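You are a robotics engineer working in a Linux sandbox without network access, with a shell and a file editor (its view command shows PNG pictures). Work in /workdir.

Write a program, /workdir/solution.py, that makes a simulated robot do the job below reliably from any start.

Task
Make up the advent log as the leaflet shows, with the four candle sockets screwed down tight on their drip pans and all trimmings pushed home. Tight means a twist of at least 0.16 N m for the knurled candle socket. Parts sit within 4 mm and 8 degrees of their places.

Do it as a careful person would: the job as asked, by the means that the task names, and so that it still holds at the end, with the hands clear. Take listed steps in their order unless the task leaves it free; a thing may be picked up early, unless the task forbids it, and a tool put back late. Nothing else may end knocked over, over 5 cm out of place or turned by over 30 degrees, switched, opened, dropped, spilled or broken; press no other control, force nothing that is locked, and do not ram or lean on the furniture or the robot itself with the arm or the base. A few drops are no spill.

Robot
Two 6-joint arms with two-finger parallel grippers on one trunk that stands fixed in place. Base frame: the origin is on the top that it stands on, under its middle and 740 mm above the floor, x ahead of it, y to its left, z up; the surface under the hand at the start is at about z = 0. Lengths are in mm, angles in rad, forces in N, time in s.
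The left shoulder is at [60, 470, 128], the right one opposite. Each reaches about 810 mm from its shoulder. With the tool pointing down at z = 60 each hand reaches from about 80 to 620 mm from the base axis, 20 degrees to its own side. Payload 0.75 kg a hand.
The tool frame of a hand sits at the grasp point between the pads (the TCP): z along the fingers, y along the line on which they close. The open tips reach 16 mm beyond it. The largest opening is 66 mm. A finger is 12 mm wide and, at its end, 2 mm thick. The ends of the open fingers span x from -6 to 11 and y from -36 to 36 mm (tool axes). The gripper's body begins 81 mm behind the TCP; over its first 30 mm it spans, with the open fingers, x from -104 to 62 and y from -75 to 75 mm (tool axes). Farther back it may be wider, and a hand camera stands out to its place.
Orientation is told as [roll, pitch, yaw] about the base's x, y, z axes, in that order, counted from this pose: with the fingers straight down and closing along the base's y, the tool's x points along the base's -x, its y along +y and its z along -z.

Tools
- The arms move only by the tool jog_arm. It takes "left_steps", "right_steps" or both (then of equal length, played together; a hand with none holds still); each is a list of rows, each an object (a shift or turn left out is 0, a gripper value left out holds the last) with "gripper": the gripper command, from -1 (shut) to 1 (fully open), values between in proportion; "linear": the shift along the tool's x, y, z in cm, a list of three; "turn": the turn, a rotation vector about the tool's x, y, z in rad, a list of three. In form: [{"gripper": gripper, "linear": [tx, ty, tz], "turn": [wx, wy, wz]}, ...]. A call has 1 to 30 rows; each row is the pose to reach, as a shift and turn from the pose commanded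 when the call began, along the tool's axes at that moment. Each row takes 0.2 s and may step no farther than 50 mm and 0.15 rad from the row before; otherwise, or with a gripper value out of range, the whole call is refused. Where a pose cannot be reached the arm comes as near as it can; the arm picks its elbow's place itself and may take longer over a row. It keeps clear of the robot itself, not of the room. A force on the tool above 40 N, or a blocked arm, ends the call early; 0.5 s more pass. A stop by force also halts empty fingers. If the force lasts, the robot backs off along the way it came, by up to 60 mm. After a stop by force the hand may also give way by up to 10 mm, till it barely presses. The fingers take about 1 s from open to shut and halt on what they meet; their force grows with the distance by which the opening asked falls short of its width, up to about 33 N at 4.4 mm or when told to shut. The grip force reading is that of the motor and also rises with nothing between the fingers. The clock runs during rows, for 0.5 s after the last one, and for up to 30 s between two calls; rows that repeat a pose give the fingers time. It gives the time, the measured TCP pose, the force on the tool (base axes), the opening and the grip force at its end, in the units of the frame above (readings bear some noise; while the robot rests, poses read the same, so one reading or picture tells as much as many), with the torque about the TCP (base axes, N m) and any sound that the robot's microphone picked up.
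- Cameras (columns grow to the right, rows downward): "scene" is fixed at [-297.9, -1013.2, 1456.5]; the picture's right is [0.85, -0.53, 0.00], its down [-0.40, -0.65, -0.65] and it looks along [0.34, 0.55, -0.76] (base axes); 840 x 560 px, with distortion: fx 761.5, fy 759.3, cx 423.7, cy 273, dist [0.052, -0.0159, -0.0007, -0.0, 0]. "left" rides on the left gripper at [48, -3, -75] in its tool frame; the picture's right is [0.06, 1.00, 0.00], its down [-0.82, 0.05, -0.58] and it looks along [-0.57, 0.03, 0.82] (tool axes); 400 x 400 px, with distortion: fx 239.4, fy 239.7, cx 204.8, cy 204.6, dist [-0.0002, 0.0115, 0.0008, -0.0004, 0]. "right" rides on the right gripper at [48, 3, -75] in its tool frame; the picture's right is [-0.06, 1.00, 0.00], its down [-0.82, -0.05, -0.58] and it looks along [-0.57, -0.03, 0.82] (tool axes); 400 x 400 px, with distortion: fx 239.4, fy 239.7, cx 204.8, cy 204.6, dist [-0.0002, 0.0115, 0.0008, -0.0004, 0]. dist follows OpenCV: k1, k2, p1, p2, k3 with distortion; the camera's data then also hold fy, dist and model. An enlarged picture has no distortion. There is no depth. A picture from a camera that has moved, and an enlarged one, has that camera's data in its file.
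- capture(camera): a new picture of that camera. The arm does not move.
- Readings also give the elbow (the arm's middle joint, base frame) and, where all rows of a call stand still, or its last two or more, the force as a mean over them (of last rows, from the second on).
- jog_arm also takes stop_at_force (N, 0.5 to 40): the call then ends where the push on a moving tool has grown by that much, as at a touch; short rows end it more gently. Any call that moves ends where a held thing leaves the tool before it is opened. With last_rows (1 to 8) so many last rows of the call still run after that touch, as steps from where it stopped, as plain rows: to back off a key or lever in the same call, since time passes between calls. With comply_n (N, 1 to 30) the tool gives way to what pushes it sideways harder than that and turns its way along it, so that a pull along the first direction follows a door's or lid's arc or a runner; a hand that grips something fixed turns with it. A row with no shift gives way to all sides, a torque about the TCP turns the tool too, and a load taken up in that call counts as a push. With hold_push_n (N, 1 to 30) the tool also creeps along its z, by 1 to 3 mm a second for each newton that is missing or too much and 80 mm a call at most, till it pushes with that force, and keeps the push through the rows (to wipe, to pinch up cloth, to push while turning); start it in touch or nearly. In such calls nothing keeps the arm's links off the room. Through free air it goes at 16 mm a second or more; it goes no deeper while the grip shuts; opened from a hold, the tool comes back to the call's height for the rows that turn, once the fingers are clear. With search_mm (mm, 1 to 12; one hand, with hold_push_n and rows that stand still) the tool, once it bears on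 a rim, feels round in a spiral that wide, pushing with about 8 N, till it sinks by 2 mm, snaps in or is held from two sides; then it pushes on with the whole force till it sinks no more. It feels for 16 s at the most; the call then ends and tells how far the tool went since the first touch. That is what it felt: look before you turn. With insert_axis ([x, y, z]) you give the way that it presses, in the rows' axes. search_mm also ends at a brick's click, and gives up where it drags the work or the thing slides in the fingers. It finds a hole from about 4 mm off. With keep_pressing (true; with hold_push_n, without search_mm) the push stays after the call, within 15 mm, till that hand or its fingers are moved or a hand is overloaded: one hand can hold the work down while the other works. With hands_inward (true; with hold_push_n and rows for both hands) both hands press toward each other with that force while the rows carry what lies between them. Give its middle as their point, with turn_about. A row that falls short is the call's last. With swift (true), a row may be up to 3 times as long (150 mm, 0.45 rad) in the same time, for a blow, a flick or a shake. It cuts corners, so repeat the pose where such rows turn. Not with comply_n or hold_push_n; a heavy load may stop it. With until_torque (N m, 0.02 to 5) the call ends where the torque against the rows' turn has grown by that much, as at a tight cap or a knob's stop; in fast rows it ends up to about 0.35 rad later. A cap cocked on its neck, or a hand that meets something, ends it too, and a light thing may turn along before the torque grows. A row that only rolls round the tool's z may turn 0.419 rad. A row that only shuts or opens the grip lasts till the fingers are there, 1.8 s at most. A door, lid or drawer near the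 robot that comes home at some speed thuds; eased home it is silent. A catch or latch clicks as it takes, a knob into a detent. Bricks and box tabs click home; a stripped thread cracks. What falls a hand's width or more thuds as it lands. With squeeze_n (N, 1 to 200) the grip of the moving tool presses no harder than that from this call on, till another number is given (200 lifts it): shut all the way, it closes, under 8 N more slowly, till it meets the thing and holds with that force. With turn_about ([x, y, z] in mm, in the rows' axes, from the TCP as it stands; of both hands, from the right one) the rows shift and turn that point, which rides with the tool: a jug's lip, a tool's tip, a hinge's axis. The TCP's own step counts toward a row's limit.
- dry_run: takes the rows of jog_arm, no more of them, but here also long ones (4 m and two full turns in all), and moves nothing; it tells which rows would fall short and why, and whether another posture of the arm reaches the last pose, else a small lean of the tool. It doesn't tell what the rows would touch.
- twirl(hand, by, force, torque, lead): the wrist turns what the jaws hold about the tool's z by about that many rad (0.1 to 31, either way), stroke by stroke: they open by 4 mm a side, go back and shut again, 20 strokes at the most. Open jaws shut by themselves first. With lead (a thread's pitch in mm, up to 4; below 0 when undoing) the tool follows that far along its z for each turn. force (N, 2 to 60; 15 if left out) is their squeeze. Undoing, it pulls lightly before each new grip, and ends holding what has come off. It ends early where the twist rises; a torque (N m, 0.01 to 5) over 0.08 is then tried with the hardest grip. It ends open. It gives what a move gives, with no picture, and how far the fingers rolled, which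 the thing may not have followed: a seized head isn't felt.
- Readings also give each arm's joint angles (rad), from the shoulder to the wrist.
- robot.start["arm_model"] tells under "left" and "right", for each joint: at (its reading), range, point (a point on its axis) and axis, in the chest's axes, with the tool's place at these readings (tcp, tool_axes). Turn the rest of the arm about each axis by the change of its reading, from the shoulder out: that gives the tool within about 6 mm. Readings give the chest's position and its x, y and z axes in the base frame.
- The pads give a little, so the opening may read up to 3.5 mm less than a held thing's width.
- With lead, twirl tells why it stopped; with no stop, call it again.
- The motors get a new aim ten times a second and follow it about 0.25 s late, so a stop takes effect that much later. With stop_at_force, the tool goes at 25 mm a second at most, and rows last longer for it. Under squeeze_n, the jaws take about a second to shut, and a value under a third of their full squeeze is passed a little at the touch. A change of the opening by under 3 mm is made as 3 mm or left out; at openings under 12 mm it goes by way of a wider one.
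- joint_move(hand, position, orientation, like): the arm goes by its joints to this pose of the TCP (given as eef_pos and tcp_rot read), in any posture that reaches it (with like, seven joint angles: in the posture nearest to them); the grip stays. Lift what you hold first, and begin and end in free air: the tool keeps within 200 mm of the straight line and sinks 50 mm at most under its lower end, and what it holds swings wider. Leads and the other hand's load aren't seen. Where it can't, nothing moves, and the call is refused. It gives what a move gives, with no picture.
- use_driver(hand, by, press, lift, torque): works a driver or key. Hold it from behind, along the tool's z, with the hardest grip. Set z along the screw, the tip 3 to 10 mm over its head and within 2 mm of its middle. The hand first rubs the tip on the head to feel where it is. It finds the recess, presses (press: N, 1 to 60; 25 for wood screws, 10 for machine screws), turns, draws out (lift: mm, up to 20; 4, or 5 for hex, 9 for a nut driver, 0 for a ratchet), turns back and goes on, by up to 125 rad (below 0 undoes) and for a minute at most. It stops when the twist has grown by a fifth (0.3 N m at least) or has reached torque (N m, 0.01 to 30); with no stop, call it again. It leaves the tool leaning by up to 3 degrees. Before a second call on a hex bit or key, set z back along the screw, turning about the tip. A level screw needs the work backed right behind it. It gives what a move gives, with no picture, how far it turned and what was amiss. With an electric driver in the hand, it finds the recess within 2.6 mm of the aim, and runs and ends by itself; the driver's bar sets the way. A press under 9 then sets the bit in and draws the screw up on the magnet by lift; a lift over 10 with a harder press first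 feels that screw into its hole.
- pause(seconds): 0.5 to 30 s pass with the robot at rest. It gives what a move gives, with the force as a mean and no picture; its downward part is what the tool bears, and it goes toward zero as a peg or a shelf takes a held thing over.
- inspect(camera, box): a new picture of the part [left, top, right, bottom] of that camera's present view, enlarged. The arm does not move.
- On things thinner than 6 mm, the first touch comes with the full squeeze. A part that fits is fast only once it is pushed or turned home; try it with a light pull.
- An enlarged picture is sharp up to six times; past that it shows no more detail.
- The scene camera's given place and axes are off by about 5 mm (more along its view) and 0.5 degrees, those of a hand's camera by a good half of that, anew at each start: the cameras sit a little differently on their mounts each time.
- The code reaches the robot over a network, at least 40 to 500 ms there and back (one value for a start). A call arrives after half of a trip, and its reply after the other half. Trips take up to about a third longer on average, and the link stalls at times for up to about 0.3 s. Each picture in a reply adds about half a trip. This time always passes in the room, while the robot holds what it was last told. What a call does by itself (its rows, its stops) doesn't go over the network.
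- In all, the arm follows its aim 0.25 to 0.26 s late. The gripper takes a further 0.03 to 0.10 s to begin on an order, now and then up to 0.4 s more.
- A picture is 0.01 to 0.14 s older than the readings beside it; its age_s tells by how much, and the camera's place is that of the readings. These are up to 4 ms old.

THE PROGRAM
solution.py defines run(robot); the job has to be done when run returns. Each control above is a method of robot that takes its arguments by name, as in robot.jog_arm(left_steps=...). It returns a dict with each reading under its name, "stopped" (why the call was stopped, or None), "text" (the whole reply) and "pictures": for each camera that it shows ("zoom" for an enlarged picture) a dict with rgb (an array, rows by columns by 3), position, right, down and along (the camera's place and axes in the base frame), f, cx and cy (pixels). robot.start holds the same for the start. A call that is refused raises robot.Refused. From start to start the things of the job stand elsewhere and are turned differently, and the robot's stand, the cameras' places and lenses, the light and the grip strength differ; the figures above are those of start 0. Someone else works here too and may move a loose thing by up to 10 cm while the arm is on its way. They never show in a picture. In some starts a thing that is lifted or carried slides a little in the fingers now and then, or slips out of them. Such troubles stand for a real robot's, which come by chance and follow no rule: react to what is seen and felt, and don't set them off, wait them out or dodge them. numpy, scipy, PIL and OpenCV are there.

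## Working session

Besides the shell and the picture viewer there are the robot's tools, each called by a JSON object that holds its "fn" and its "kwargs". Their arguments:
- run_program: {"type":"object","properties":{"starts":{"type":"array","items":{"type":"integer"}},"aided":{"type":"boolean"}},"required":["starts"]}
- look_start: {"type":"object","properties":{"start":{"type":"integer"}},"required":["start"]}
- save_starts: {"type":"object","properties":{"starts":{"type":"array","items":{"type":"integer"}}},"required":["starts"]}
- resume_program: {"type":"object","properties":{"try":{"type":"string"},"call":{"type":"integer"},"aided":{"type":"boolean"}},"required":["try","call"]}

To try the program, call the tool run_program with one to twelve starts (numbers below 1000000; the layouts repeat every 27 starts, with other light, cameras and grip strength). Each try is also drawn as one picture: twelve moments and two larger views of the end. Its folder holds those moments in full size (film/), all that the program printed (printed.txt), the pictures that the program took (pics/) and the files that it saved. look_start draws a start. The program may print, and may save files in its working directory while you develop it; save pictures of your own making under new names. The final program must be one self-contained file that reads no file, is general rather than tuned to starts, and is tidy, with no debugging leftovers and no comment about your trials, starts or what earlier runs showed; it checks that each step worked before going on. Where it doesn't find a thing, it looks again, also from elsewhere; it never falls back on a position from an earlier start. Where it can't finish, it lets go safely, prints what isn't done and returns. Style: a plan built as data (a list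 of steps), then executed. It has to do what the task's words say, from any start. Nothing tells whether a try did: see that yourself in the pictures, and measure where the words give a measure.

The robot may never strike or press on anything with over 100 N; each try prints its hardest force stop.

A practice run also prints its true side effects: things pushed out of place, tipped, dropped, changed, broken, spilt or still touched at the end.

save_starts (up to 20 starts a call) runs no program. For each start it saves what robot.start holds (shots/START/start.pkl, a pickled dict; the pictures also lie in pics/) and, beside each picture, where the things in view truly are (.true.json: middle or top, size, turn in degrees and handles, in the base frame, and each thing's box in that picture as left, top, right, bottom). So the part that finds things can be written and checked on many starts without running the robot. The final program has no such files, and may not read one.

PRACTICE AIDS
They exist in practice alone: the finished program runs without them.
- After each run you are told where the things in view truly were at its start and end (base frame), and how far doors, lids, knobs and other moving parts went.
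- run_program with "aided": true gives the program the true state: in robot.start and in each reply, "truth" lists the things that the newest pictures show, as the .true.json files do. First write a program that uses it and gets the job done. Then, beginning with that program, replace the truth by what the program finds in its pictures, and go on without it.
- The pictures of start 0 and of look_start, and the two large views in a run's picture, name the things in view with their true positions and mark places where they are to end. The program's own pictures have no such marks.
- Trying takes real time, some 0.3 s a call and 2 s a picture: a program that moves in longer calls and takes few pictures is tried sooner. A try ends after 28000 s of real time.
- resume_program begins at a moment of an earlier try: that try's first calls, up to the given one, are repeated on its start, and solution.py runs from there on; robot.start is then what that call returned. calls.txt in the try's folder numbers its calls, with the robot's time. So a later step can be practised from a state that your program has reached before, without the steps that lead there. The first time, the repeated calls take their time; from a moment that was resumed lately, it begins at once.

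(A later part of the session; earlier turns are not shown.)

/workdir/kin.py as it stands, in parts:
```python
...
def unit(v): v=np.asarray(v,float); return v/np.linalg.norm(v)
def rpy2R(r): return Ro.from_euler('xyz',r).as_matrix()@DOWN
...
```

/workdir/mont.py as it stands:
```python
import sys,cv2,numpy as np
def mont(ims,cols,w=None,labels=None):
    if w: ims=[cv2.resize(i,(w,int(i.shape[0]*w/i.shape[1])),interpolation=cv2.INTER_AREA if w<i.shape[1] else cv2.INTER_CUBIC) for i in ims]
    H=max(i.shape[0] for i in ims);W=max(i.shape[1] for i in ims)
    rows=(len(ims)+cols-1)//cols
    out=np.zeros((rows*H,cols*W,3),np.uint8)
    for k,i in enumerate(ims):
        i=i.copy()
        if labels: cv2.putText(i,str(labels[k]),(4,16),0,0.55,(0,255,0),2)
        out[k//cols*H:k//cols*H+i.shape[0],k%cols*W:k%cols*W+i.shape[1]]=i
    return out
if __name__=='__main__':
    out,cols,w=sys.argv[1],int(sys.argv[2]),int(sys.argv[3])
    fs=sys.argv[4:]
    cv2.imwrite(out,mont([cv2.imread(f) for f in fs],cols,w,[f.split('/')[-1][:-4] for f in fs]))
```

```bash
cd /workdir; ls runs; cat runs/*start4/printed.txt | tail -150 | cut -c1-220
```

```text
002_start1
004_start4
005_start0
005_start4
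{'name': 'gold star pick', 'centre': [466.0, -225.0, 52.0], 'size': [46.0, 15.0, 92.0], 'yaw': -90.0, 'tilt': 0, 'foot_top_z': [6.0, 98.0]}
{'name': 'pine cone pick', 'centre': [631.0, -264.0, 34.0], 'size': [37.0, 37.0, 68.0], 'yaw': -6.0, 'tilt': 0, 'foot_top_z': [0.0, 68.0]}
{'name': 'pine cone pick', 'centre': [540.0, -240.0, 34.0], 'size': [37.0, 37.0, 68.0], 'yaw': 88.0, 'tilt': 0, 'foot_top_z': [0.0, 68.0]}
{'name': 'pink bauble pick', 'centre': [198.0, -25.0, 11.0], 'size': [30.0, 30.0, 58.0], 'yaw': -51.0, 'tilt': 73, 'foot_top_z': [-12.0, 34.0]}
{'name': 'pink bauble pick', 'centre': [90.0, -297.0, 11.0], 'size': [30.0, 30.0, 58.0], 'yaw': -177.0, 'tilt': 73, 'foot_top_z': [-12.0, 34.0]}
{'name': 'poinsettia pick', 'centre': [262.0, -305.0, 31.0], 'size': [52.0, 52.0, 49.0], 'yaw': -90.0, 'tilt': 0, 'foot_top_z': [6.0, 55.0]}
taken dict_keys(['left'])
{'stopped': None, 'text': 'left hand would fall short: row 2 (row 2: joint 5 at its end (1 is at the shoulder); short by 491.0 mm and 0.0 rad; no clear posture reaches the last pose from here)', 'left hand would fall sho
joint_move 0.96; left [300 470 300] err [ 5.5 -1.4 -4.8] [-0.286  0.688 -0.113] [6.7, -0.6, 4.5] 1.4 None
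joint_move 0.71; right [ 300 -470  300] err [ 5.7 -1.  -4.7] [-0.114  0.573 -0.114] [5.7, -1.2, 4.6] 2.5 None
capture 0.85; inspect 0.61; inspect 0.59; inspect 0.59; joint_move 1.18; left [300.517 151.208 192.453] err [-0.917  4.592 -5.053] [ 1.066  0.668 -0.34 ] [-5.2, 8.2, -3.2] 4.9 None
capture 0.32; 16 ['pine con', 'pine con', 'pink bau', 'pink bau', 'poinsett']
inspect 0.57; joint_move 0.84; left [308.993 119.829 194.344] err [  0.107  -0.929 -15.344] [ 2.118  1.46  -0.716] [6.1, -9.1, 1.9] 6.5 None
capture 0.33; 16 ['pine con', 'pine con', 'pink bau', 'pink bau', 'poinsett']
inspect 0.6; joint_move 0.85; left [303.44   74.393 188.046] err [-0.04   1.707 -6.746] [0.788 0.638 0.443] [-6.0, 11.0, -5.3] 8.2 None
capture 0.54; 16 ['pine con', 'pine con', 'pink bau', 'pink bau', 'poinsett']
inspect 0.61; joint_move 0.95; left [304.094  83.625 250.119] err [-0.894 -0.125 -6.219] [ 0.691  0.402 -0.522] [-7.9, 11.5, -7.3] 9.9 None
capture 0.35; 16 ['pine con', 'pine con', 'pink bau', 'pink bau', 'poinsett']
inspect 0.63; joint_move 0.89; left [287.025 128.932 219.257] err [  0.575  -2.732 -14.757] [1.936 1.311 0.356] [5.0, -10.5, 2.7] 11.6 None
capture 0.35; 16 ['pine con', 'pine con', 'pink bau', 'pink bau', 'poinsett']
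inspect 0.65; joint_move 0.95; left [202.135  85.078 183.77 ] err [  0.865  -0.278 -13.27 ] [2.062 0.514 0.151] [2.6, -9.2, 1.4] 13.4 None
capture 0.53; 16 ['pine con', 'pine con', 'pink bau', 'pink bau', 'poinsett']
inspect 0.64; joint_move 1.12; left [277.659  54.944 237.647] err [-1.259  0.556 -6.747] [0.855 0.142 0.149] [-7.0, 11.8, -7.8] 15.5 None
capture 0.39; 16 ['pine con', 'pine con', 'pink bau', 'pink bau', 'poinsett']
inspect 0.59; joint_move 1.18; left [314.378 173.379 180.496] err [  0.922  -1.479 -12.296] [ 1.556  1.485 -0.24 ] [6.9, -6.5, 0.9] 17.6 None
capture 0.37; 16 ['pine con', 'pine con', 'pink bau', 'pink bau', 'poinsett']
inspect 0.61; joint_move 1.31; left [352.374 219.869 206.7  ] err [-1.574  1.431 -5.6  ] [0.314 0.9   0.406] [-7.7, 5.9, -5.1] 19.9 None
capture 0.55; 16 ['pine con', 'pine con', 'pink bau', 'pink bau', 'poinsett']
inspect 0.61; joint_move 1.09; left [356.681 160.686 256.262] err [ 1.019  1.514 -5.862] [ 0.593  0.486 -0.117] [-11.6, 11.1, -8.2] 21.8 None
capture 0.39; 16 ['pine con', 'pine con', 'pink bau', 'pink bau', 'poinsett']
inspect 0.65; joint_move 1.06; left [294.256 200.145 250.467] err [  3.044  -2.745 -10.967] [1.565 1.604 0.168] [6.9, -7.0, 5.2] 23.7 None
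capture 0.38; 16 ['pine con', 'pine con', 'pink bau', 'pink bau', 'poinsett']
inspect 0.66; joint_move 0.69; left [301.89  159.714 209.684] err [0.01  1.086 0.116] [0.156 0.265 0.568] [0.6, -0.8, 4.6] 25.0 None
capture 0.57; 16 ['pine con', 'pine con', 'pink bau', 'pink bau', 'poinsett']
inspect 0.66; joint_move 0.89; left [365.314 234.452 243.511] err [-1.614  0.248 -5.711] [0.604 0.547 0.096] [-7.6, 5.7, -5.9] 26.6 None
capture 0.39; 16 ['pine con', 'pine con', 'pink bau', 'pink bau', 'poinsett']
inspect 0.66; joint_move 1.23; left [319.302  89.585 242.162] err [ 1.398  1.815 -6.162] [0.525 0.341 0.031] [-6.9, 9.4, -4.5] 28.9 None
capture 0.36; 16 ['pine con', 'pine con', 'pink bau', 'pink bau', 'poinsett']
inspect 0.62; joint_move 0.95; left [288.961  72.384 236.814] err [  3.239  -2.984 -18.614] [ 1.984  1.515 -0.202] [8.2, -13.4, 5.5] 30.5 None
capture 0.57; 16 ['pine con', 'pine con', 'pink bau', 'pink bau', 'poinsett']
inspect 0.69; joint_move 1.2; left [310.403 227.217 173.521] err [  0.197  -0.817 -10.121] [ 1.364  1.677 -0.185] [6.8, -6.6, 2.7] 32.6 None
capture 0.37; 16 ['pine con', 'pine con', 'pink bau', 'pink bau', 'poinsett']
inspect 0.72; joint_move 0.95; left [300. 150. 200.] err [-1.   2.  -5.5] [ 0.287  0.687 -0.116] [-6.0, 8.0, -4.8] 34.3 None
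jog_arm 0.52; [0.1, 0, 0] [-1.   1.4 -5.4] [0.005, 0.012, -0.002] [-3.2, 5.1, -1.5]
jog_arm 0.5; [0.1, 0, 0] [-1.3  1.1 -5.4] [0.005, 0.012, 0.0] [-0.1, 0.6, 0.0]
jog_arm 0.72; [0.1, 0, 0] [-2.5  0.2 -5.2] [0.007, 0.013, 0.0] [1.2, 0.3, 0.6]
jog_arm 0.46; [0.2, 0, 0] [-3.2 -0.2 -5.6] [0.007, 0.013, 0.0] [0.8, -0.7, 1.2]
jog_arm 0.47; [0.2, 0, 0] [-5.8 -0.2 -7.2] [0.012, 0.016, 0.0] [3.7, -4.7, 3.3]
jog_arm 0.51; [0.5, 0, 0] [-11.   -0.8 -11.4] [0.023, 0.022, -0.001] [5.9, -7.1, 3.2]
jog_arm 0.51; [-0.1, 0, 0] [-11.2  -0.8 -11.5] [0.023, 0.022, -0.001] [3.8, -5.6, 1.3]
jog_arm 0.49; [-0.1, 0, 0] [-11.2  -0.7 -11.4] [0.023, 0.022, -0.001] [2.6, -2.9, 0.7]
jog_arm 0.51; [-0.1, 0, 0] [-11.2  -0.7 -11.4] [0.023, 0.022, -0.001] [1.3, -1.6, -0.9]
jog_arm 0.78; [-0.2, 0, 0] [ -9.9   0.  -11.4] [0.021, 0.023, 0.0] [-4.4, 4.0, -3.7]
jog_arm 0.46; [-0.2, 0, 0] [ -7.3   1.  -10.2] [0.017, 0.019, 0.0] [-5.2, 5.1, -4.0]
jog_arm 0.46; [-0.5, 0, 0] [-3.1  0.6 -6.2] [0.009, 0.012, 0.0] [-5.9, 8.2, -4.6]
jog_arm 0.45; [0, 0.1, 0] [-2.2  1.3 -5.9] [0.007, 0.012, 0.0] [-4.3, 4.6, -3.2]
jog_arm 0.46; [0, 0.1, 0] [-1.7  1.6 -5.8] [0.007, 0.012, 0.0] [-2.7, 3.1, -2.0]
jog_arm 0.44; [0, 0.1, 0] [-1.5  1.6 -6. ] [0.007, 0.012, 0.0] [-0.3, -0.5, 1.0]
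jog_arm 0.46; [0, 0.2, 0] [-0.7  2.2 -6. ] [0.009, 0.012, 0.0] [4.0, -4.9, 2.7]
jog_arm 0.77; [0, 0.2, 0] [-0.1  4.4 -7.8] [0.012, 0.016, 0.0] [4.3, -5.8, 2.7]
jog_arm 0.49; [0, 0.5, 0] [  0.6   9.6 -12.9] [0.024, 0.026, 0.0] [7.0, -8.9, 3.1]
jog_arm 0.48; [0, -0.1, 0] [  0.6   9.8 -13.1] [0.026, 0.026, 0.0] [4.9, -6.8, 3.3]
jog_arm 0.46; [0, -0.1, 0] [  0.5   9.9 -13. ] [0.026, 0.026, 0.0] [2.7, -4.2, 0.0]
jog_arm 0.46; [0, -0.1, 0] [  0.5   9.8 -12.9] [0.024, 0.026, 0.0] [0.0, 0.7, -1.6]
jog_arm 0.46; [0, -0.2, 0] [  0.1   9.2 -12.5] [0.024, 0.024, 0.0] [-1.4, 3.4, -5.2]
jog_arm 0.47; [0, -0.2, 0] [ -1.    6.9 -11.2] [0.021, 0.023, -0.002] [-4.2, 4.3, -4.7]
jog_arm 0.71; [0, -0.5, 0] [-1.2  2.  -5.3] [0.007, 0.012, -0.002] [-6.1, 7.7, -4.6]
jog_arm 0.48; [0, 0, 0.1] [-0.7  1.4 -5.4] [0.007, 0.012, -0.002] [-5.8, 8.4, -4.3]
jog_arm 0.46; [0, 0, 0.1] [-0.6  1.3 -5.3] [0.007, 0.012, -0.002] [-3.2, 4.4, -0.5]
jog_arm 0.48; [0, 0, 0.1] [-0.3  0.9 -5.4] [0.005, 0.01, -0.002] [-1.1, 0.7, 2.7]
jog_arm 0.47; [0, 0, 0.2] [ 0.2  0.1 -6.2] [0.002, 0.007, -0.002] [1.6, -1.3, 5.2]
jog_arm 0.47; [0, 0, 0.2] [ 0.1  0.1 -8.3] [0.002, 0.008, -0.002] [1.8, -1.5, 4.5]
jog_arm 0.72; [0, 0, 0.5] [  0.1   0.4 -13.7] [0.002, 0.007, -0.002] [1.4, -0.8, 4.7]
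jog_arm 0.48; [0, 0, -0.1] [ -0.1   0.4 -14.9] [0.004, 0.008, -0.002] [-2.3, 3.4, 0.3]
jog_arm 0.47; [0, 0, -0.1] [ -0.2   0.3 -15. ] [0.004, 0.008, -0.002] [-0.9, 1.2, 0.3]
jog_arm 0.47; [0, 0, -0.1] [ -0.3   0.5 -15. ] [0.005, 0.009, -0.002] [-1.2, 2.3, -0.9]
jog_arm 0.47; [0, 0, -0.2] [ -0.9   1.6 -14.7] [0.01, 0.014, -0.002] [-4.8, 6.7, -4.3]
jog_arm 0.47; [0, 0, -0.2] [ -1.4   1.6 -13.1] [0.012, 0.016, -0.002] [-4.7, 7.0, -4.5]
jog_arm 0.47; [0, 0, -0.5] [-0.7  1.3 -8.5] [0.012, 0.016, -0.002] [-5.7, 6.8, -6.3]
joint_move 1.1; left [300 470 300] err [ 5.6 -1.1 -4.7] [-0.172  1.031  0.002] [7.9, 0.5, 4.6] 65.0 None
joint_move 1.44; right [297.204 -24.486 204.607] err [ 0.396 -2.614 -7.407] [-1.408  0.553  0.018] [-7.0, -13.1, -5.4] 67.0 None
capture 0.58; 16 ['pine con', 'pine con', 'pink bau', 'pink bau', 'poinsett']
inspect 0.9; joint_move 0.86; right [315.046 -55.445 247.879] err [  1.454   3.745 -20.279] [-2.321  1.204  0.585] [9.0, 12.9, 6.3] 68.8 None
capture 0.45; 16 ['pine con', 'pine con', 'pink bau', 'pink bau', 'poinsett']
inspect 0.73; joint_move 1.16; right [ 317.329 -100.308  209.232] err [  2.871   2.208 -18.132] [-1.751  1.228 -0.548] [7.9, 10.8, 3.1] 71.0 None
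capture 0.6; 16 ['pine con', 'pine con', 'pink bau', 'pink bau', 'poinsett']
inspect 0.76; joint_move 0.6; right [332.022 -71.566 178.231] err [-0.722 -3.734 -6.031] [-1.248  0.793 -0.357] [-7.3, -9.8, -3.4] 72.2 None
capture 0.37; 16 ['pine con', 'pine con', 'pink bau', 'pink bau', 'poinsett']
inspect 0.79; joint_move 0.85; right [ 364.941 -122.531  175.777] err [ -0.741   1.731 -19.577] [-2.146  1.795 -0.37 ] [9.5, 10.9, 2.7] 73.8 None
capture 0.43; 16 ['pine con', 'pine con', 'pink bau', 'pink bau', 'poinsett']
inspect 0.89; joint_move 1.4; right [ 246.953 -112.279  166.701] err [  1.247  -0.321 -11.401] [-1.909  0.809 -0.122] [4.7, 7.0, 1.1] 76.4 None
capture 0.58; 16 ['pine con', 'pine con', 'pink bau', 'pink bau', 'poinsett']
inspect 0.73; joint_move 1.29; right [320.776 -59.173 198.653] err [-2.676 -0.127 -7.053] [-0.589  0.545 -0.262] [-8.6, -10.8, -5.2] 78.7 None
capture 0.38; 16 ['pine con', 'pine con', 'pink bau', 'pink bau', 'poinsett']
inspect 0.78; joint_move 0.88; right [ 312.442 -110.594  158.698] err [ -0.642   1.494 -16.398] [-2.065  1.638  0.302] [6.5, 10.5, 1.7] 80.3 None
capture 0.36; 16 ['pine con', 'pine con', 'pink bau', 'pink bau', 'poinsett']
inspect 0.75; joint_move 1.16; right [303.071 -13.212 218.606] err [ 1.229 -0.988 -7.506] [-0.885  0.146  0.213] [-7.4, -15.5, -8.0] 82.5 None
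capture 0.56; 16 ['pine con', 'pine con', 'pink bau', 'pink bau', 'poinsett']
inspect 0.66; joint_move 0.7; right [297.619  28.575 181.25 ] err [ 0.081 -3.175 -8.05 ] [-1.526  0.899 -0.611] [-7.4, -15.8, -4.7] 83.8 None
capture 0.35; 16 ['pine con', 'pine con', 'pink bau', 'pink bau', 'poinsett']
inspect 0.65; joint_move 0.77; right [277.595 -51.21  241.353] err [  1.205   5.21  -19.453] [-1.865  0.855 -0.187] [5.6, 12.9, 6.5] 85.3 None
capture 0.37; 16 ['pine con', 'pine con', 'pink bau', 'pink bau', 'poinsett']
inspect 0.7; joint_move 1.13; right [ 280.116 -111.314  162.335] err [  0.684   0.814 -14.835] [-2.101  1.287 -0.508] [4.0, 9.0, 1.2] 87.5 None
capture 0.35; 16 ['pine con', 'pine con', 'pink bau', 'pink bau', 'poinsett']
inspect 0.78; joint_move 0.92; right [293.944 -69.335 215.48 ] err [-1.544 -0.965 -6.98 ] [-0.685  0.354  0.458] [-7.1, -10.2, -5.3] 89.2 None
capture 0.35; 16 ['pine con', 'pine con', 'pink bau', 'pink bau', 'poinsett']
inspect 0.66; joint_move 0.84; right [324.797  -6.396 181.293] err [ 0.603 -1.704 -7.693] [-0.802  0.382 -0.548] [-10.0, -15.6, -5.4] 90.8 None
capture 0.34; 16 ['pine con', 'pine con', 'pink bau', 'pink bau', 'poinsett']
inspect 0.65; joint_move 1.01; right [ 337.076 -118.588  166.713] err [ -0.076   1.688 -17.013] [-1.82   1.591 -0.174] [7.2, 10.3, 2.0] 92.7 None
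capture 0.55; 16 ['pine con', 'pine con', 'pink bau', 'pink bau', 'poinsett']
inspect 0.67; joint_move 1.39; right [185.793  13.611 159.074] err [  0.707  -0.611 -20.674] [-2.574  0.427 -0.067] [0.7, 11.9, 0.8] 95.2 None
capture 0.34; 16 ['pine con', 'pine con', 'pink bau', 'pink bau', 'poinsett']
inspect 0.65; joint_move 0.93; right [ 300. -150.  200.] err [  1.3   2.1 -15.5] [-1.603  0.804 -0.103] [4.0, 5.3, -1.2] 96.9 None
jog_arm 0.47; [0.1, 0, 0] [  0.9   1.8 -15.4] [-0.028, 0.018, -0.002] [5.0, 6.6, -0.8]
jog_arm 0.47; [0.1, 0, 0] [  0.4   1.7 -14. ] [-0.026, 0.016, -0.002] [5.8, 8.5, 1.6]
jog_arm 0.67; [0.1, 0, 0] [ -0.2   1.7 -14.2] [-0.028, 0.017, 0.0] [6.3, 9.2, 1.7]
jog_arm 0.67; [0.2, 0, 0] [ -2.7   1.4 -14.2] [-0.03, 0.017, 0.0] [6.4, 8.5, 2.9]
jog_arm 0.48; [0.2, 0, 0] [ -4.5   1.5 -14.2] [-0.03, 0.019, 0.0] [6.5, 8.6, 2.1]
jog_arm 0.45; [0.5, 0, 0] [ -8.9   0.4 -13.7] [-0.031, 0.019, 0.0] [7.4, 9.0, 3.6]
jog_arm 0.45; [-0.1, 0, 0] [ -9.8   0.9 -13.5] [-0.031, 0.019, 0.0] [5.2, 6.3, 0.5]
jog_arm 0.46; [-0.1, 0, 0] [ -9.8   0.8 -13.4] [-0.031, 0.019, 0.0] [1.7, 3.8, -0.9]
jog_arm 0.47; [-0.1, 0, 0] [ -9.6   0.7 -13.3] [-0.031, 0.019, 0.0] [0.2, 1.1, -1.9]
jog_arm 0.67; [-0.2, 0, 0] [ -8.4   0.1 -13.3] [-0.03, 0.019, 0.0] [1.0, 2.2, -1.0]
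jog_arm 0.46; [-0.2, 0, 0] [ -6.3   0.  -11.6] [-0.024, 0.015, -0.002] [-3.5, -3.5, -4.8]
jog_arm 0.46; [-0.5, 0, 0] [-1.6 -0.9 -8.7] [-0.018, 0.011, 0.0] [-4.5, -4.9, -4.6]
jog_arm 0.47; [0, 0.1, 0] [-0.8 -0.4 -7.4] [-0.014, 0.007, 0.0] [-4.7, -6.8, -4.3]
jog_arm 0.46; [0, 0.1, 0] [-0.7 -0.2 -7.2] [-0.014, 0.007, 0.0] [-4.6, -6.7, -4.5]
jog_arm 0.46; [0, 0.1, 0] [-0.4  0.8 -5.7] [-0.01, 0.005, 0.0] [-5.8, -8.1, -5.1]
jog_arm 0.47; [0, 0.2, 0] [ 0.1  2.  -5.2] [-0.01, 0.005, 0.0] [-5.6, -8.3, -4.2]
jog_arm 0.71; [0, 0.2, 0] [ 0.1  4.2 -5.6] [-0.012, 0.005, 0.0] [-5.6, -8.4, -4.4]
jog_arm 0.48; [0, 0.5, 0] [-0.2  8.9 -4.8] [-0.01, 0.005, 0.0] [-5.0, -7.8, -4.1]
jog_arm 0.46; [0, -0.1, 0] [-0.2  9.6 -5.5] [-0.012, 0.005, 0.0] [-2.0, -3.2, -2.1]
jog_arm 0.48; [0, -0.1, 0] [-0.2  9.6 -5.5] [-0.012, 0.005, 0.0] [-1.4, -2.5, 0.3]
jog_arm 0.45; [0, -0.1, 0] [-0.2  9.6 -5.5] [-0.012, 0.005, 0.0] [0.6, 1.9, 1.6]
jog_arm 0.46; [0, -0.2, 0] [ 0.3  8.5 -6.4] [-0.014, 0.009, 0.0] [3.1, 5.5, 3.5]
jog_arm 0.48; [0, -0.2, 0] [ 0.3  6.5 -8.6] [-0.021, 0.012, -0.002] [4.6, 5.8, 2.2]
jog_arm 0.48; [0, -0.5, 0] [  0.6   2.2 -13.1] [-0.031, 0.021, -0.002] [6.2, 10.0, 2.5]
jog_arm 0.7; [0, 0, 0.1] [  0.6   2.2 -14.2] [-0.03, 0.019, -0.002] [5.3, 8.7, 3.9]
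jog_arm 0.48; [0, 0, 0.1] [  0.5   2.2 -15.5] [-0.03, 0.019, -0.002] [6.3, 8.9, 3.9]
jog_arm 0.46; [0, 0, 0.1] [  0.5   2.1 -15.6] [-0.03, 0.019, -0.002] [6.4, 7.9, 3.2]
jog_arm 0.47; [0, 0, 0.2] [  0.5   1.8 -17.8] [-0.03, 0.019, -0.002] [5.6, 8.4, 3.4]
jog_arm 0.47; [0, 0, 0.2] [  0.1   1.  -20.5] [-0.031, 0.021, -0.002] [7.2, 9.8, 2.8]
jog_arm 0.45; [0, 0, 0.5] [ -0.4   0.7 -25. ] [-0.03, 0.019, -0.002] [5.7, 8.7, 2.6]
jog_arm 0.46; [0, 0, -0.1] [ -0.4   0.7 -25.1] [-0.03, 0.019, -0.002] [3.2, 4.7, 0.5]
jog_arm 0.46; [0, 0, -0.1] [ -0.4   0.6 -25. ] [-0.03, 0.019, -0.002] [2.6, 2.1, -1.7]
jog_arm 0.71; [0, 0, -0.1] [ -0.6   0.4 -24.8] [-0.03, 0.021, -0.002] [0.3, 1.2, -4.0]
jog_arm 0.45; [0, 0, -0.2] [ -1.   -0.6 -23.9] [-0.035, 0.023, -0.002] [-1.3, -0.8, -6.3]
jog_arm 0.46; [0, 0, -0.2] [ -1.3  -0.6 -23.5] [-0.035, 0.024, -0.002] [-1.4, -0.6, -5.6]
jog_arm 0.47; [0, 0, -0.5] [ -0.9  -0.3 -19. ] [-0.035, 0.024, -0.002] [-1.2, -0.8, -5.7]
joint_move 1.11; right [ 300 -470  300] err [ 5.4  0.9 -5.1] [0.114 0.688 0.057] [7.7, 0.6, 4.3] 127.6 None
```

```bash
cd /workdir; P=runs/005_start0/pics; ls $P | grep png | head -20 | tr '\n' ' '; python3 mont.py v/a.png 4 0 $(ls $P/*left.png | sed -n 2,9p) $(ls $P/*right.png | sed -n 2,5p); python3 mont.py v/b.png 2 0 $(ls $P/*zoom.png | head -4)
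```

```text
000_left.png 000_right.png 000_scene.png 003_scene.png 004_zoom.png 005_zoom.png 006_zoom.png 008_left.png 009_zoom.png 012_left.png 013_zoom.png 015_left.png 016_zoom.png 019_left.png 020_zoom.png 022_left.png 023_zoom.png 026_left.png 027_zoom.png 029_left.png 
```

View /workdir/v/a.png

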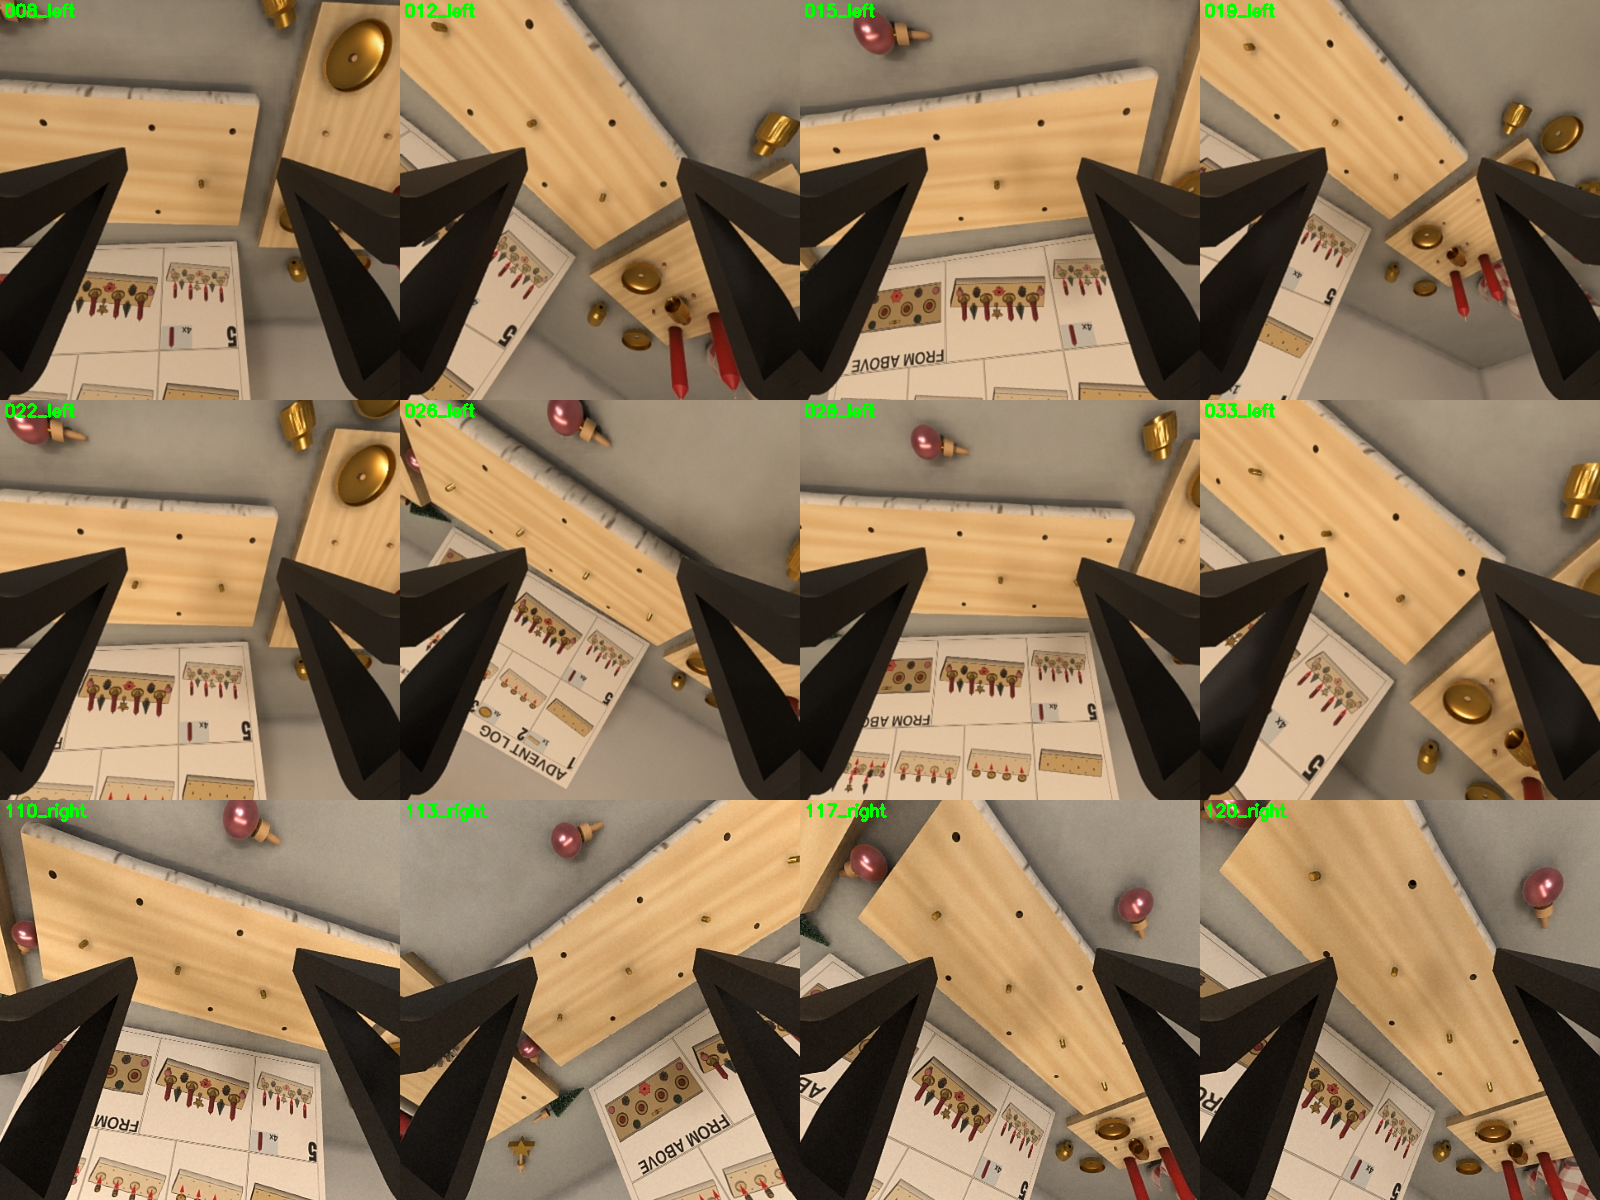

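View /workdir/v/b.png

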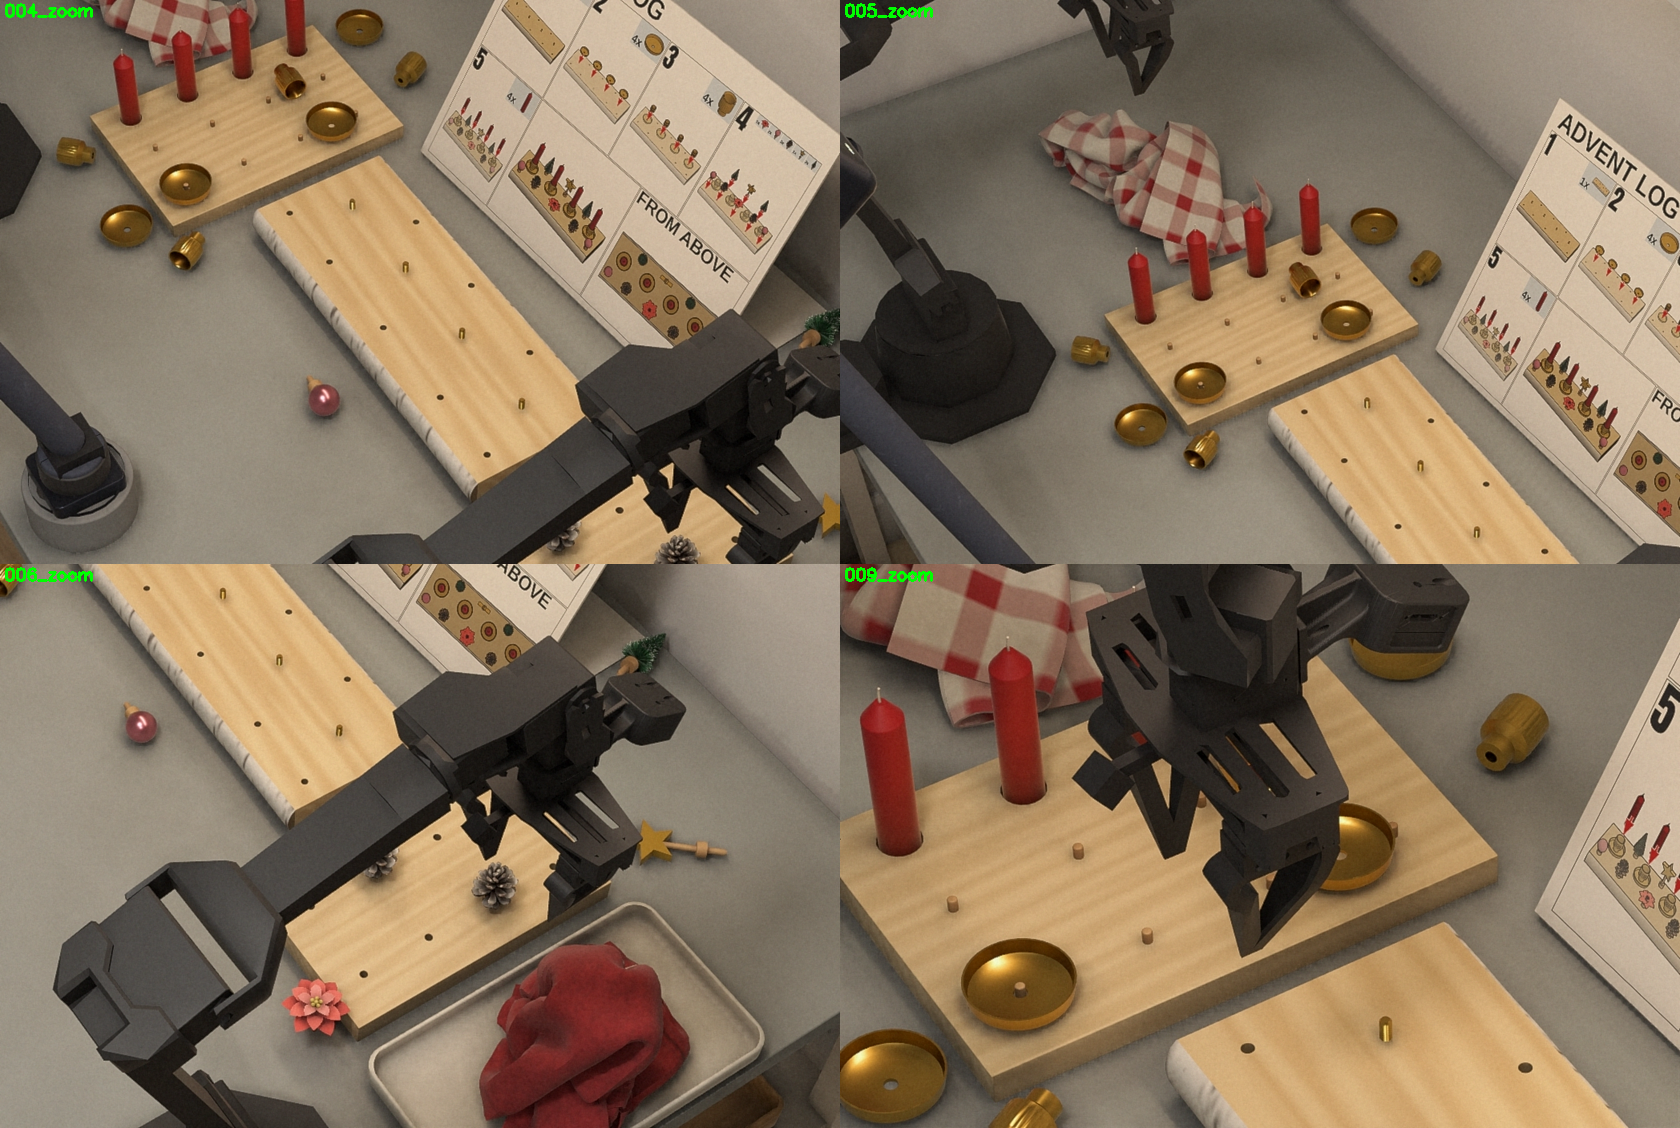

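```bash
cd /workdir; cat > vis0.py <<'E'
from kin import *
import pickle
from scipy import ndimage as ni
def camR(p): 
    M=np.stack([p['right'],p['down'],p['along']],1);u,_,v=np.linalg.svd(M);return u@v
def normed(p,uv):
    uv=np.asarray(uv,float).reshape(-1,2)
    K=np.array([[p['f'],0,p['cx']],[0,p.get('fy',p['f']),p['cy']],[0,0,1]])
    return cv2.undistortPoints(uv[:,None],K,np.array(p.get('dist',np.zeros(5)),float))[:,0]
def onplane(p,uv,z):
    n=normed(p,uv);d=np.c_[n,np.ones(len(n))]@camR(p).T
    return p['position']+d*((z-p['position'][2])/d[:,2])[:,None]
def holes(rgb,size=15):
    im=cv2.GaussianBlur(rgb.astype('f'),(0,0),.6)
    g=im[...,0]
    k=cv2.getStructuringElement(cv2.MORPH_ELLIPSE,(size,size))
    bg=cv2.morphologyEx(g,cv2.MORPH_CLOSE,k)
    d=1-g/np.maximum(bg,1)
    lab,n=ni.label(d>.33); out=[]
    for i,sl in enumerate(ni.find_objects(lab)):
        y0,y1,x0,x1=sl[0].start-4,sl[0].stop+4,sl[1].start-4,sl[1].stop+4
        if y0<0 or x0<0 or y1>g.shape[0] or x1>g.shape[1]: continue
        m=(lab[y0:y1,x0:x1]==i+1).astype('u1')
        a=cv2.dilate(m,np.ones((3,3),'u1'))>0; ring=(cv2.dilate(m,np.ones((9,9),'u1'))>0)&~(cv2.dilate(m,np.ones((5,5),'u1'))>0)
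        c=im[y0:y1,x0:x1]; rc=c[ring]
        if m.sum()<3 or ((rc[:,0]>1.35*rc[:,2])&(rc[:,0]>.8*np.median(rc[:,0]))&(rc[:,0]>130)).mean()<.93: continue
        w=np.clip(d[y0:y1,x0:x1]-.08,0,.45)*a
        Y,X=np.mgrid[y0:y1,x0:x1]
        col=c[m>0].mean(0)
        out.append([(w*X).sum()/w.sum(),(w*Y).sum()/w.sum(),m.sum(),d[y0:y1,x0:x1][m>0].max(),col[2]/col[0]])
    return np.array(out).reshape(-1,5)
E
python3 -c "
from vis0 import *
for s in (4,0):
  rec=pickle.load(open(f'runs/005_start{s}/rec.pkl','rb'))
  for i in (3,5):
    p=rec[i][2]['pictures']['zoom']
    h=holes(p['rgb'],21);P=onplane(p,h[:,:2],30 if i==3 else 18)
    o=np.argsort(P[:,1]);print(np.c_[P[:,:2],h[:,2:]][o])
"
```

```text
[[ 401.158 -232.408   91.       0.776    0.413]
 [ 335.603 -120.882   74.       0.733    0.391]
 [ 396.369  -91.048   87.       0.634    0.222]
 [ 575.137  -84.425   23.       0.714    0.303]
 [ 438.59   -42.052   61.       0.719    0.394]
 [ 335.842  -41.699   69.       0.726    0.4  ]
 [ 396.52    11.011   76.       0.604    0.216]
 [ 438.771   59.424   55.       0.718    0.433]
 [ 336.099   59.746   60.       0.715    0.402]
 [ 396.824  113.334   85.       0.615    0.231]
 [ 223.217  122.529   61.       0.717    0.583]
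 [ 439.08   160.853   51.       0.687    0.4  ]
 [ 336.345  161.109   53.       0.706    0.373]
 [ 568.082  201.36     5.       0.473    0.442]
 [ 397.432  216.036   64.       0.614    0.205]
 [ 336.562  240.232   52.       0.704    0.375]
 [ 322.723  332.209   35.       0.559    0.353]
 [ 316.37   399.635   37.       0.534    0.348]]
[[ 294.458 -315.364   20.       0.463    0.289]
 [ 287.559 -313.064   13.       0.505    0.309]
 [ 407.289 -311.327  104.       0.762    0.435]
 [ 338.07  -311.021  109.       0.763    0.425]
 [ 278.966 -297.175   10.       0.423    0.326]
 [ 279.753 -290.736   19.       0.491    0.295]
 [ 407.517 -230.034   93.       0.782    0.415]
 [ 338.328 -229.693  101.       0.802    0.422]
 [ 269.114 -229.448  109.       0.792    0.422]
 [ 341.107 -117.066   75.       0.753    0.374]
 [ 401.982  -87.105   82.       0.631    0.229]
 [ 341.393  -36.876   67.       0.728    0.394]]
[[ 376.644 -277.686   39.       0.722    0.438]
 [ 310.414 -164.745   31.       0.694    0.42 ]
 [ 369.783 -133.318   45.       0.544    0.282]
 [ 538.041 -103.484    8.       0.534    0.225]
 [ 309.738  -86.748   28.       0.687    0.402]
 [ 410.486  -86.245   27.       0.687    0.407]
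 [ 695.029  -38.105    7.       0.425    0.428]
 [ 368.785  -32.743   43.       0.518    0.289]
 [ 308.693   13.265   27.       0.661    0.45 ]
 [ 409.463   13.796   26.       0.66     0.446]
 [ 367.813   67.985   33.       0.453    0.276]
 [ 307.528  113.287   24.       0.644    0.41 ]
 [ 408.35   113.765   20.       0.625    0.416]
 [ 521.364  167.689    6.       0.359    0.55 ]
 [ 366.907  169.016   27.       0.471    0.306]
 [ 306.863  191.367   21.       0.647    0.408]
 [ 301.565  277.302   14.       0.487    0.391]
 [ 368.654  277.406    9.       0.434    0.361]
 [ 233.574  344.427   14.       0.449    0.394]
 [ 368.175  344.647   10.       0.466    0.353]
 [ 300.984  344.736   17.       0.478    0.381]
 [ 435.274  345.34    17.       0.539    0.372]]
[[ 247.318 -352.502   46.       0.755    0.456]
 [ 315.223 -351.94    46.       0.726    0.459]
 [ 186.885 -347.461   30.       0.46     0.351]
 [ 382.307 -271.571   38.       0.726    0.438]
 [ 315.554 -157.72    31.       0.718    0.416]
 [ 375.113 -126.091   43.       0.544    0.285]
 [ 544.94   -95.965    7.       0.539    0.228]
 [ 314.818  -79.073   29.       0.671    0.421]
 [ 416.42   -78.525   27.       0.673    0.412]
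 [ 374.374  -24.535   35.       0.503    0.312]
 [ 313.779   21.85    26.       0.669    0.457]
 [ 415.343   22.283   22.       0.646    0.441]
 [ 373.398   77.269   40.       0.467    0.285]
 [ 312.651  122.698   24.       0.643    0.425]]
```

```bash
cd /workdir; cat > cal0.py <<'E'
from vis0 import *
from scipy.optimize import least_squares
import sys
H=np.array([[-50,-178],[-50,-100],[-50,0],[-50,100],[-50,178],[50,-100],[50,0],[50,100]],float)
def logpts(l,H=H):
    c,s=np.cos(l[2]),np.sin(l[2]);return np.c_[l[0]+c*H[:,0]-s*H[:,1],l[1]+s*H[:,0]+c*H[:,1],np.full(len(H),l[3])]
def pr(R,c,P):
    d=(P-c)@R;return d[:,:2]/d[:,2:]
out={}
for s,l0 in ((4,[382,55,0,32]),(0,[364,20,0,32])):
    rec=pickle.load(open(f'runs/005_start{s}/rec.pkl','rb'))
    obs=[]
    for i,(n,k,r) in enumerate(rec):
        if n=='capture' and k['camera']!='scene':
            h=k['camera'];p=r['pictures'][h];m=rec[i-1][2]
            hs=holes(p['rgb'],13);hs=hs[(hs[:,4]>.3)&(hs[:,3]>.45)];n_=normed(p,hs[:,:2]);R=camR(p);c=p['position']
            P=logpts(l0);u=pr(R,c,P);best=None
            for a in range(8):
                for b in range(len(n_)):
                    if np.linalg.norm(u[a]-n_[b])>.2: continue
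                    v1=unit([*u[a],1]);v2=unit([*n_[b],1]);R2=R@rot(np.cross(v2,v1));D=np.linalg.norm(pr(R2,c,P)[:,None]-n_[None],axis=2)
                    sc=np.maximum(0,1-D.min(1)/.05).sum()
                    if best is None or sc>best[0]: best=(sc,D)
            D=best[1];ids=np.where(D.min(1)<.035)[0]
            obs.append(dict(h=h,ids=ids,n=n_[D.argmin(1)[ids]],R=R,c=c,q=q6(h,m[h+'_joint angles']),p=np.array(m[h+'_eef_pos']),Rt=rpy2R(m[h+'_tcp_rot']),F=m[h+'_wrist_force'],cmd=rec[i-1][1]))
            o=obs[-1]
            if len(ids)>=5:
                f=lambda x:(pr(rot(x[:3])@R,c+x[3:],P[ids])-o['n']).ravel()*240
                z=least_squares(f,np.zeros(6),x_scale=[.01]*3+[3]*3)
                dt=c+z.x[3:]+rot(z.x[:3])@(o['p']-c)-o['p']
                print(s,h,len(ids),'rot',np.degrees(z.x[:3]).round(1),'tcp',dt.round(1),'rms',z.fun.std().round(2),o['q'].round(2))
    out[s]=obs
pickle.dump(out,open('cal0.pkl','wb'))
E
python3 cal0.py
```

```text
4 left 5 rot [ 1.4 -0.1 -5.6] tcp [  7.8  -5.3 -11.7] rms 0.14 [-0.7   0.09  1.55 -0.01  1.52  0.63]
4 right 5 rot [-3.4  1.1  0.1] tcp [  8.8 -15.2  -3.7] rms 0.11 [ 1.08  0.57  0.84 -0.    1.76  0.8 ]
4 right 5 rot [-3.1  1.5  1. ] tcp [  9.6 -11.   -6.4] rms 0.15 [0.93 0.4  1.04 0.23 1.6  1.54]
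4 right 5 rot [-3.3  1.4  0.6] tcp [  9.8 -17.   -4.9] rms 0.13 [0.96 0.36 1.2  0.   1.62 0.14]
4 right 5 rot [-3.5  1.5  0.6] tcp [  9.7 -17.2  -4.4] rms 0.1 [ 0.97  0.45  1.12 -0.    1.6   0.06]
4 right 8 rot [-3.7  1.   0.5] tcp [  8.9 -16.3  -5.8] rms 0.23 [ 0.85  0.41  1.24  0.    1.54 -0.63]
4 right 5 rot [-3.2  0.7  1.6] tcp [  6.8  -7.3 -11.8] rms 0.14 [ 1.08 -0.17  2.14  0.02  0.52  1.42]
4 right 5 rot [-3.3  1.5  0.5] tcp [ 10.6 -17.3  -3.9] rms 0.09 [1.01 0.47 1.03 0.   1.66 0.18]
4 right 5 rot [-3.3  0.9 -0.2] tcp [  9.2 -10.5  -4.4] rms 0.12 [ 1.08  0.66  0.62 -0.    1.87  1.7 ]
4 right 5 rot [-3.4  0.7 -0.2] tcp [  7.8 -12.5  -4.8] rms 0.06 [ 1.13  0.76  0.57 -0.02  1.77  1.31]
4 right 5 rot [-3.1  1.   0.2] tcp [ 10.  -15.5  -3.7] rms 0.11 [ 1.1   0.47  0.92 -0.    1.79  0.9 ]
0 left 5 rot [ 0.6 -0.4 -2.7] tcp [-11.4  10.9   1.4] rms 0.05 [-1.01  0.37  1.21 -0.    1.57 -0.87]
0 left 5 rot [ 0.7  0.2 -2.4] tcp [-9.8 10.2  1.7] rms 0.13 [-1.01  0.39  0.97 -0.    1.81 -1.8 ]
0 left 5 rot [ 1.  -1.3 -2.6] tcp [-14.   10.1   1.9] rms 0.07 [-1.4  -0.02  1.89  0.48  0.98 -2.07]
0 left 5 rot [ 0.5 -0.1 -2.4] tcp [-9.9 11.1  1.9] rms 0.05 [-1.09  0.42  0.98  0.01  1.76 -1.13]
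0 left 5 rot [ 0.8 -1.3 -3.1] tcp [-13.3  13.   -1.6] rms 0.12 [-0.69 -0.05  1.9  -0.42  1.04 -1.1 ]
0 left 6 rot [ 0.3 -1.  -2.7] tcp [-12.2  11.6  -2.5] rms 0.15 [-0.7   0.09  1.55 -0.    1.51  0.63]
0 left 5 rot [-0.3  0.5 -2.4] tcp [-7.9 12.5 -1. ] rms 0.1 [-0.76  0.5   0.81 -0.1   2.12 -0.08]
0 left 5 rot [ 0.4 -0.3 -2.8] tcp [-9.2 12.5  0.5] rms 0.04 [-0.85  0.04  1.49 -0.    1.66 -0.15]
0 left 7 rot [ 0.6 -0.8 -2.7] tcp [-11.   10.9  -0.5] rms 0.13 [-0.99  0.06  1.57  0.16  1.44  0.1 ]
0 left 5 rot [ 0.2 -0.8 -2.6] tcp [-12.4  12.4  -3. ] rms 0.11 [-0.66  0.09  1.42  0.    1.64  0.86]
0 right 5 rot [-1.3 -2.4  4. ] tcp [-10.1   7.5  -7.6] rms 0.17 [0.93 0.4  1.04 0.23 1.59 1.54]
0 right 5 rot [-1.4 -2.4  4.5] tcp [-6.4  9.6 -6. ] rms 0.13 [0.96 0.36 1.2  0.   1.62 0.14]
0 right 5 rot [-1.4 -2.   3.4] tcp [-12.2   9.3  -4.5] rms 0.16 [ 1.08  0.67  0.62 -0.    1.87  1.7 ]
0 right 5 rot [-1.3 -2.3  3.8] tcp [-8.5  8.7 -4.5] rms 0.1 [1.09 0.48 0.92 0.   1.78 0.9 ]
0 right 5 rot [-1.4 -2.4  4.2] tcp [-6.9  8.6 -4.6] rms 0.09 [ 1.04  0.38  1.11 -0.    1.67  0.68]
```

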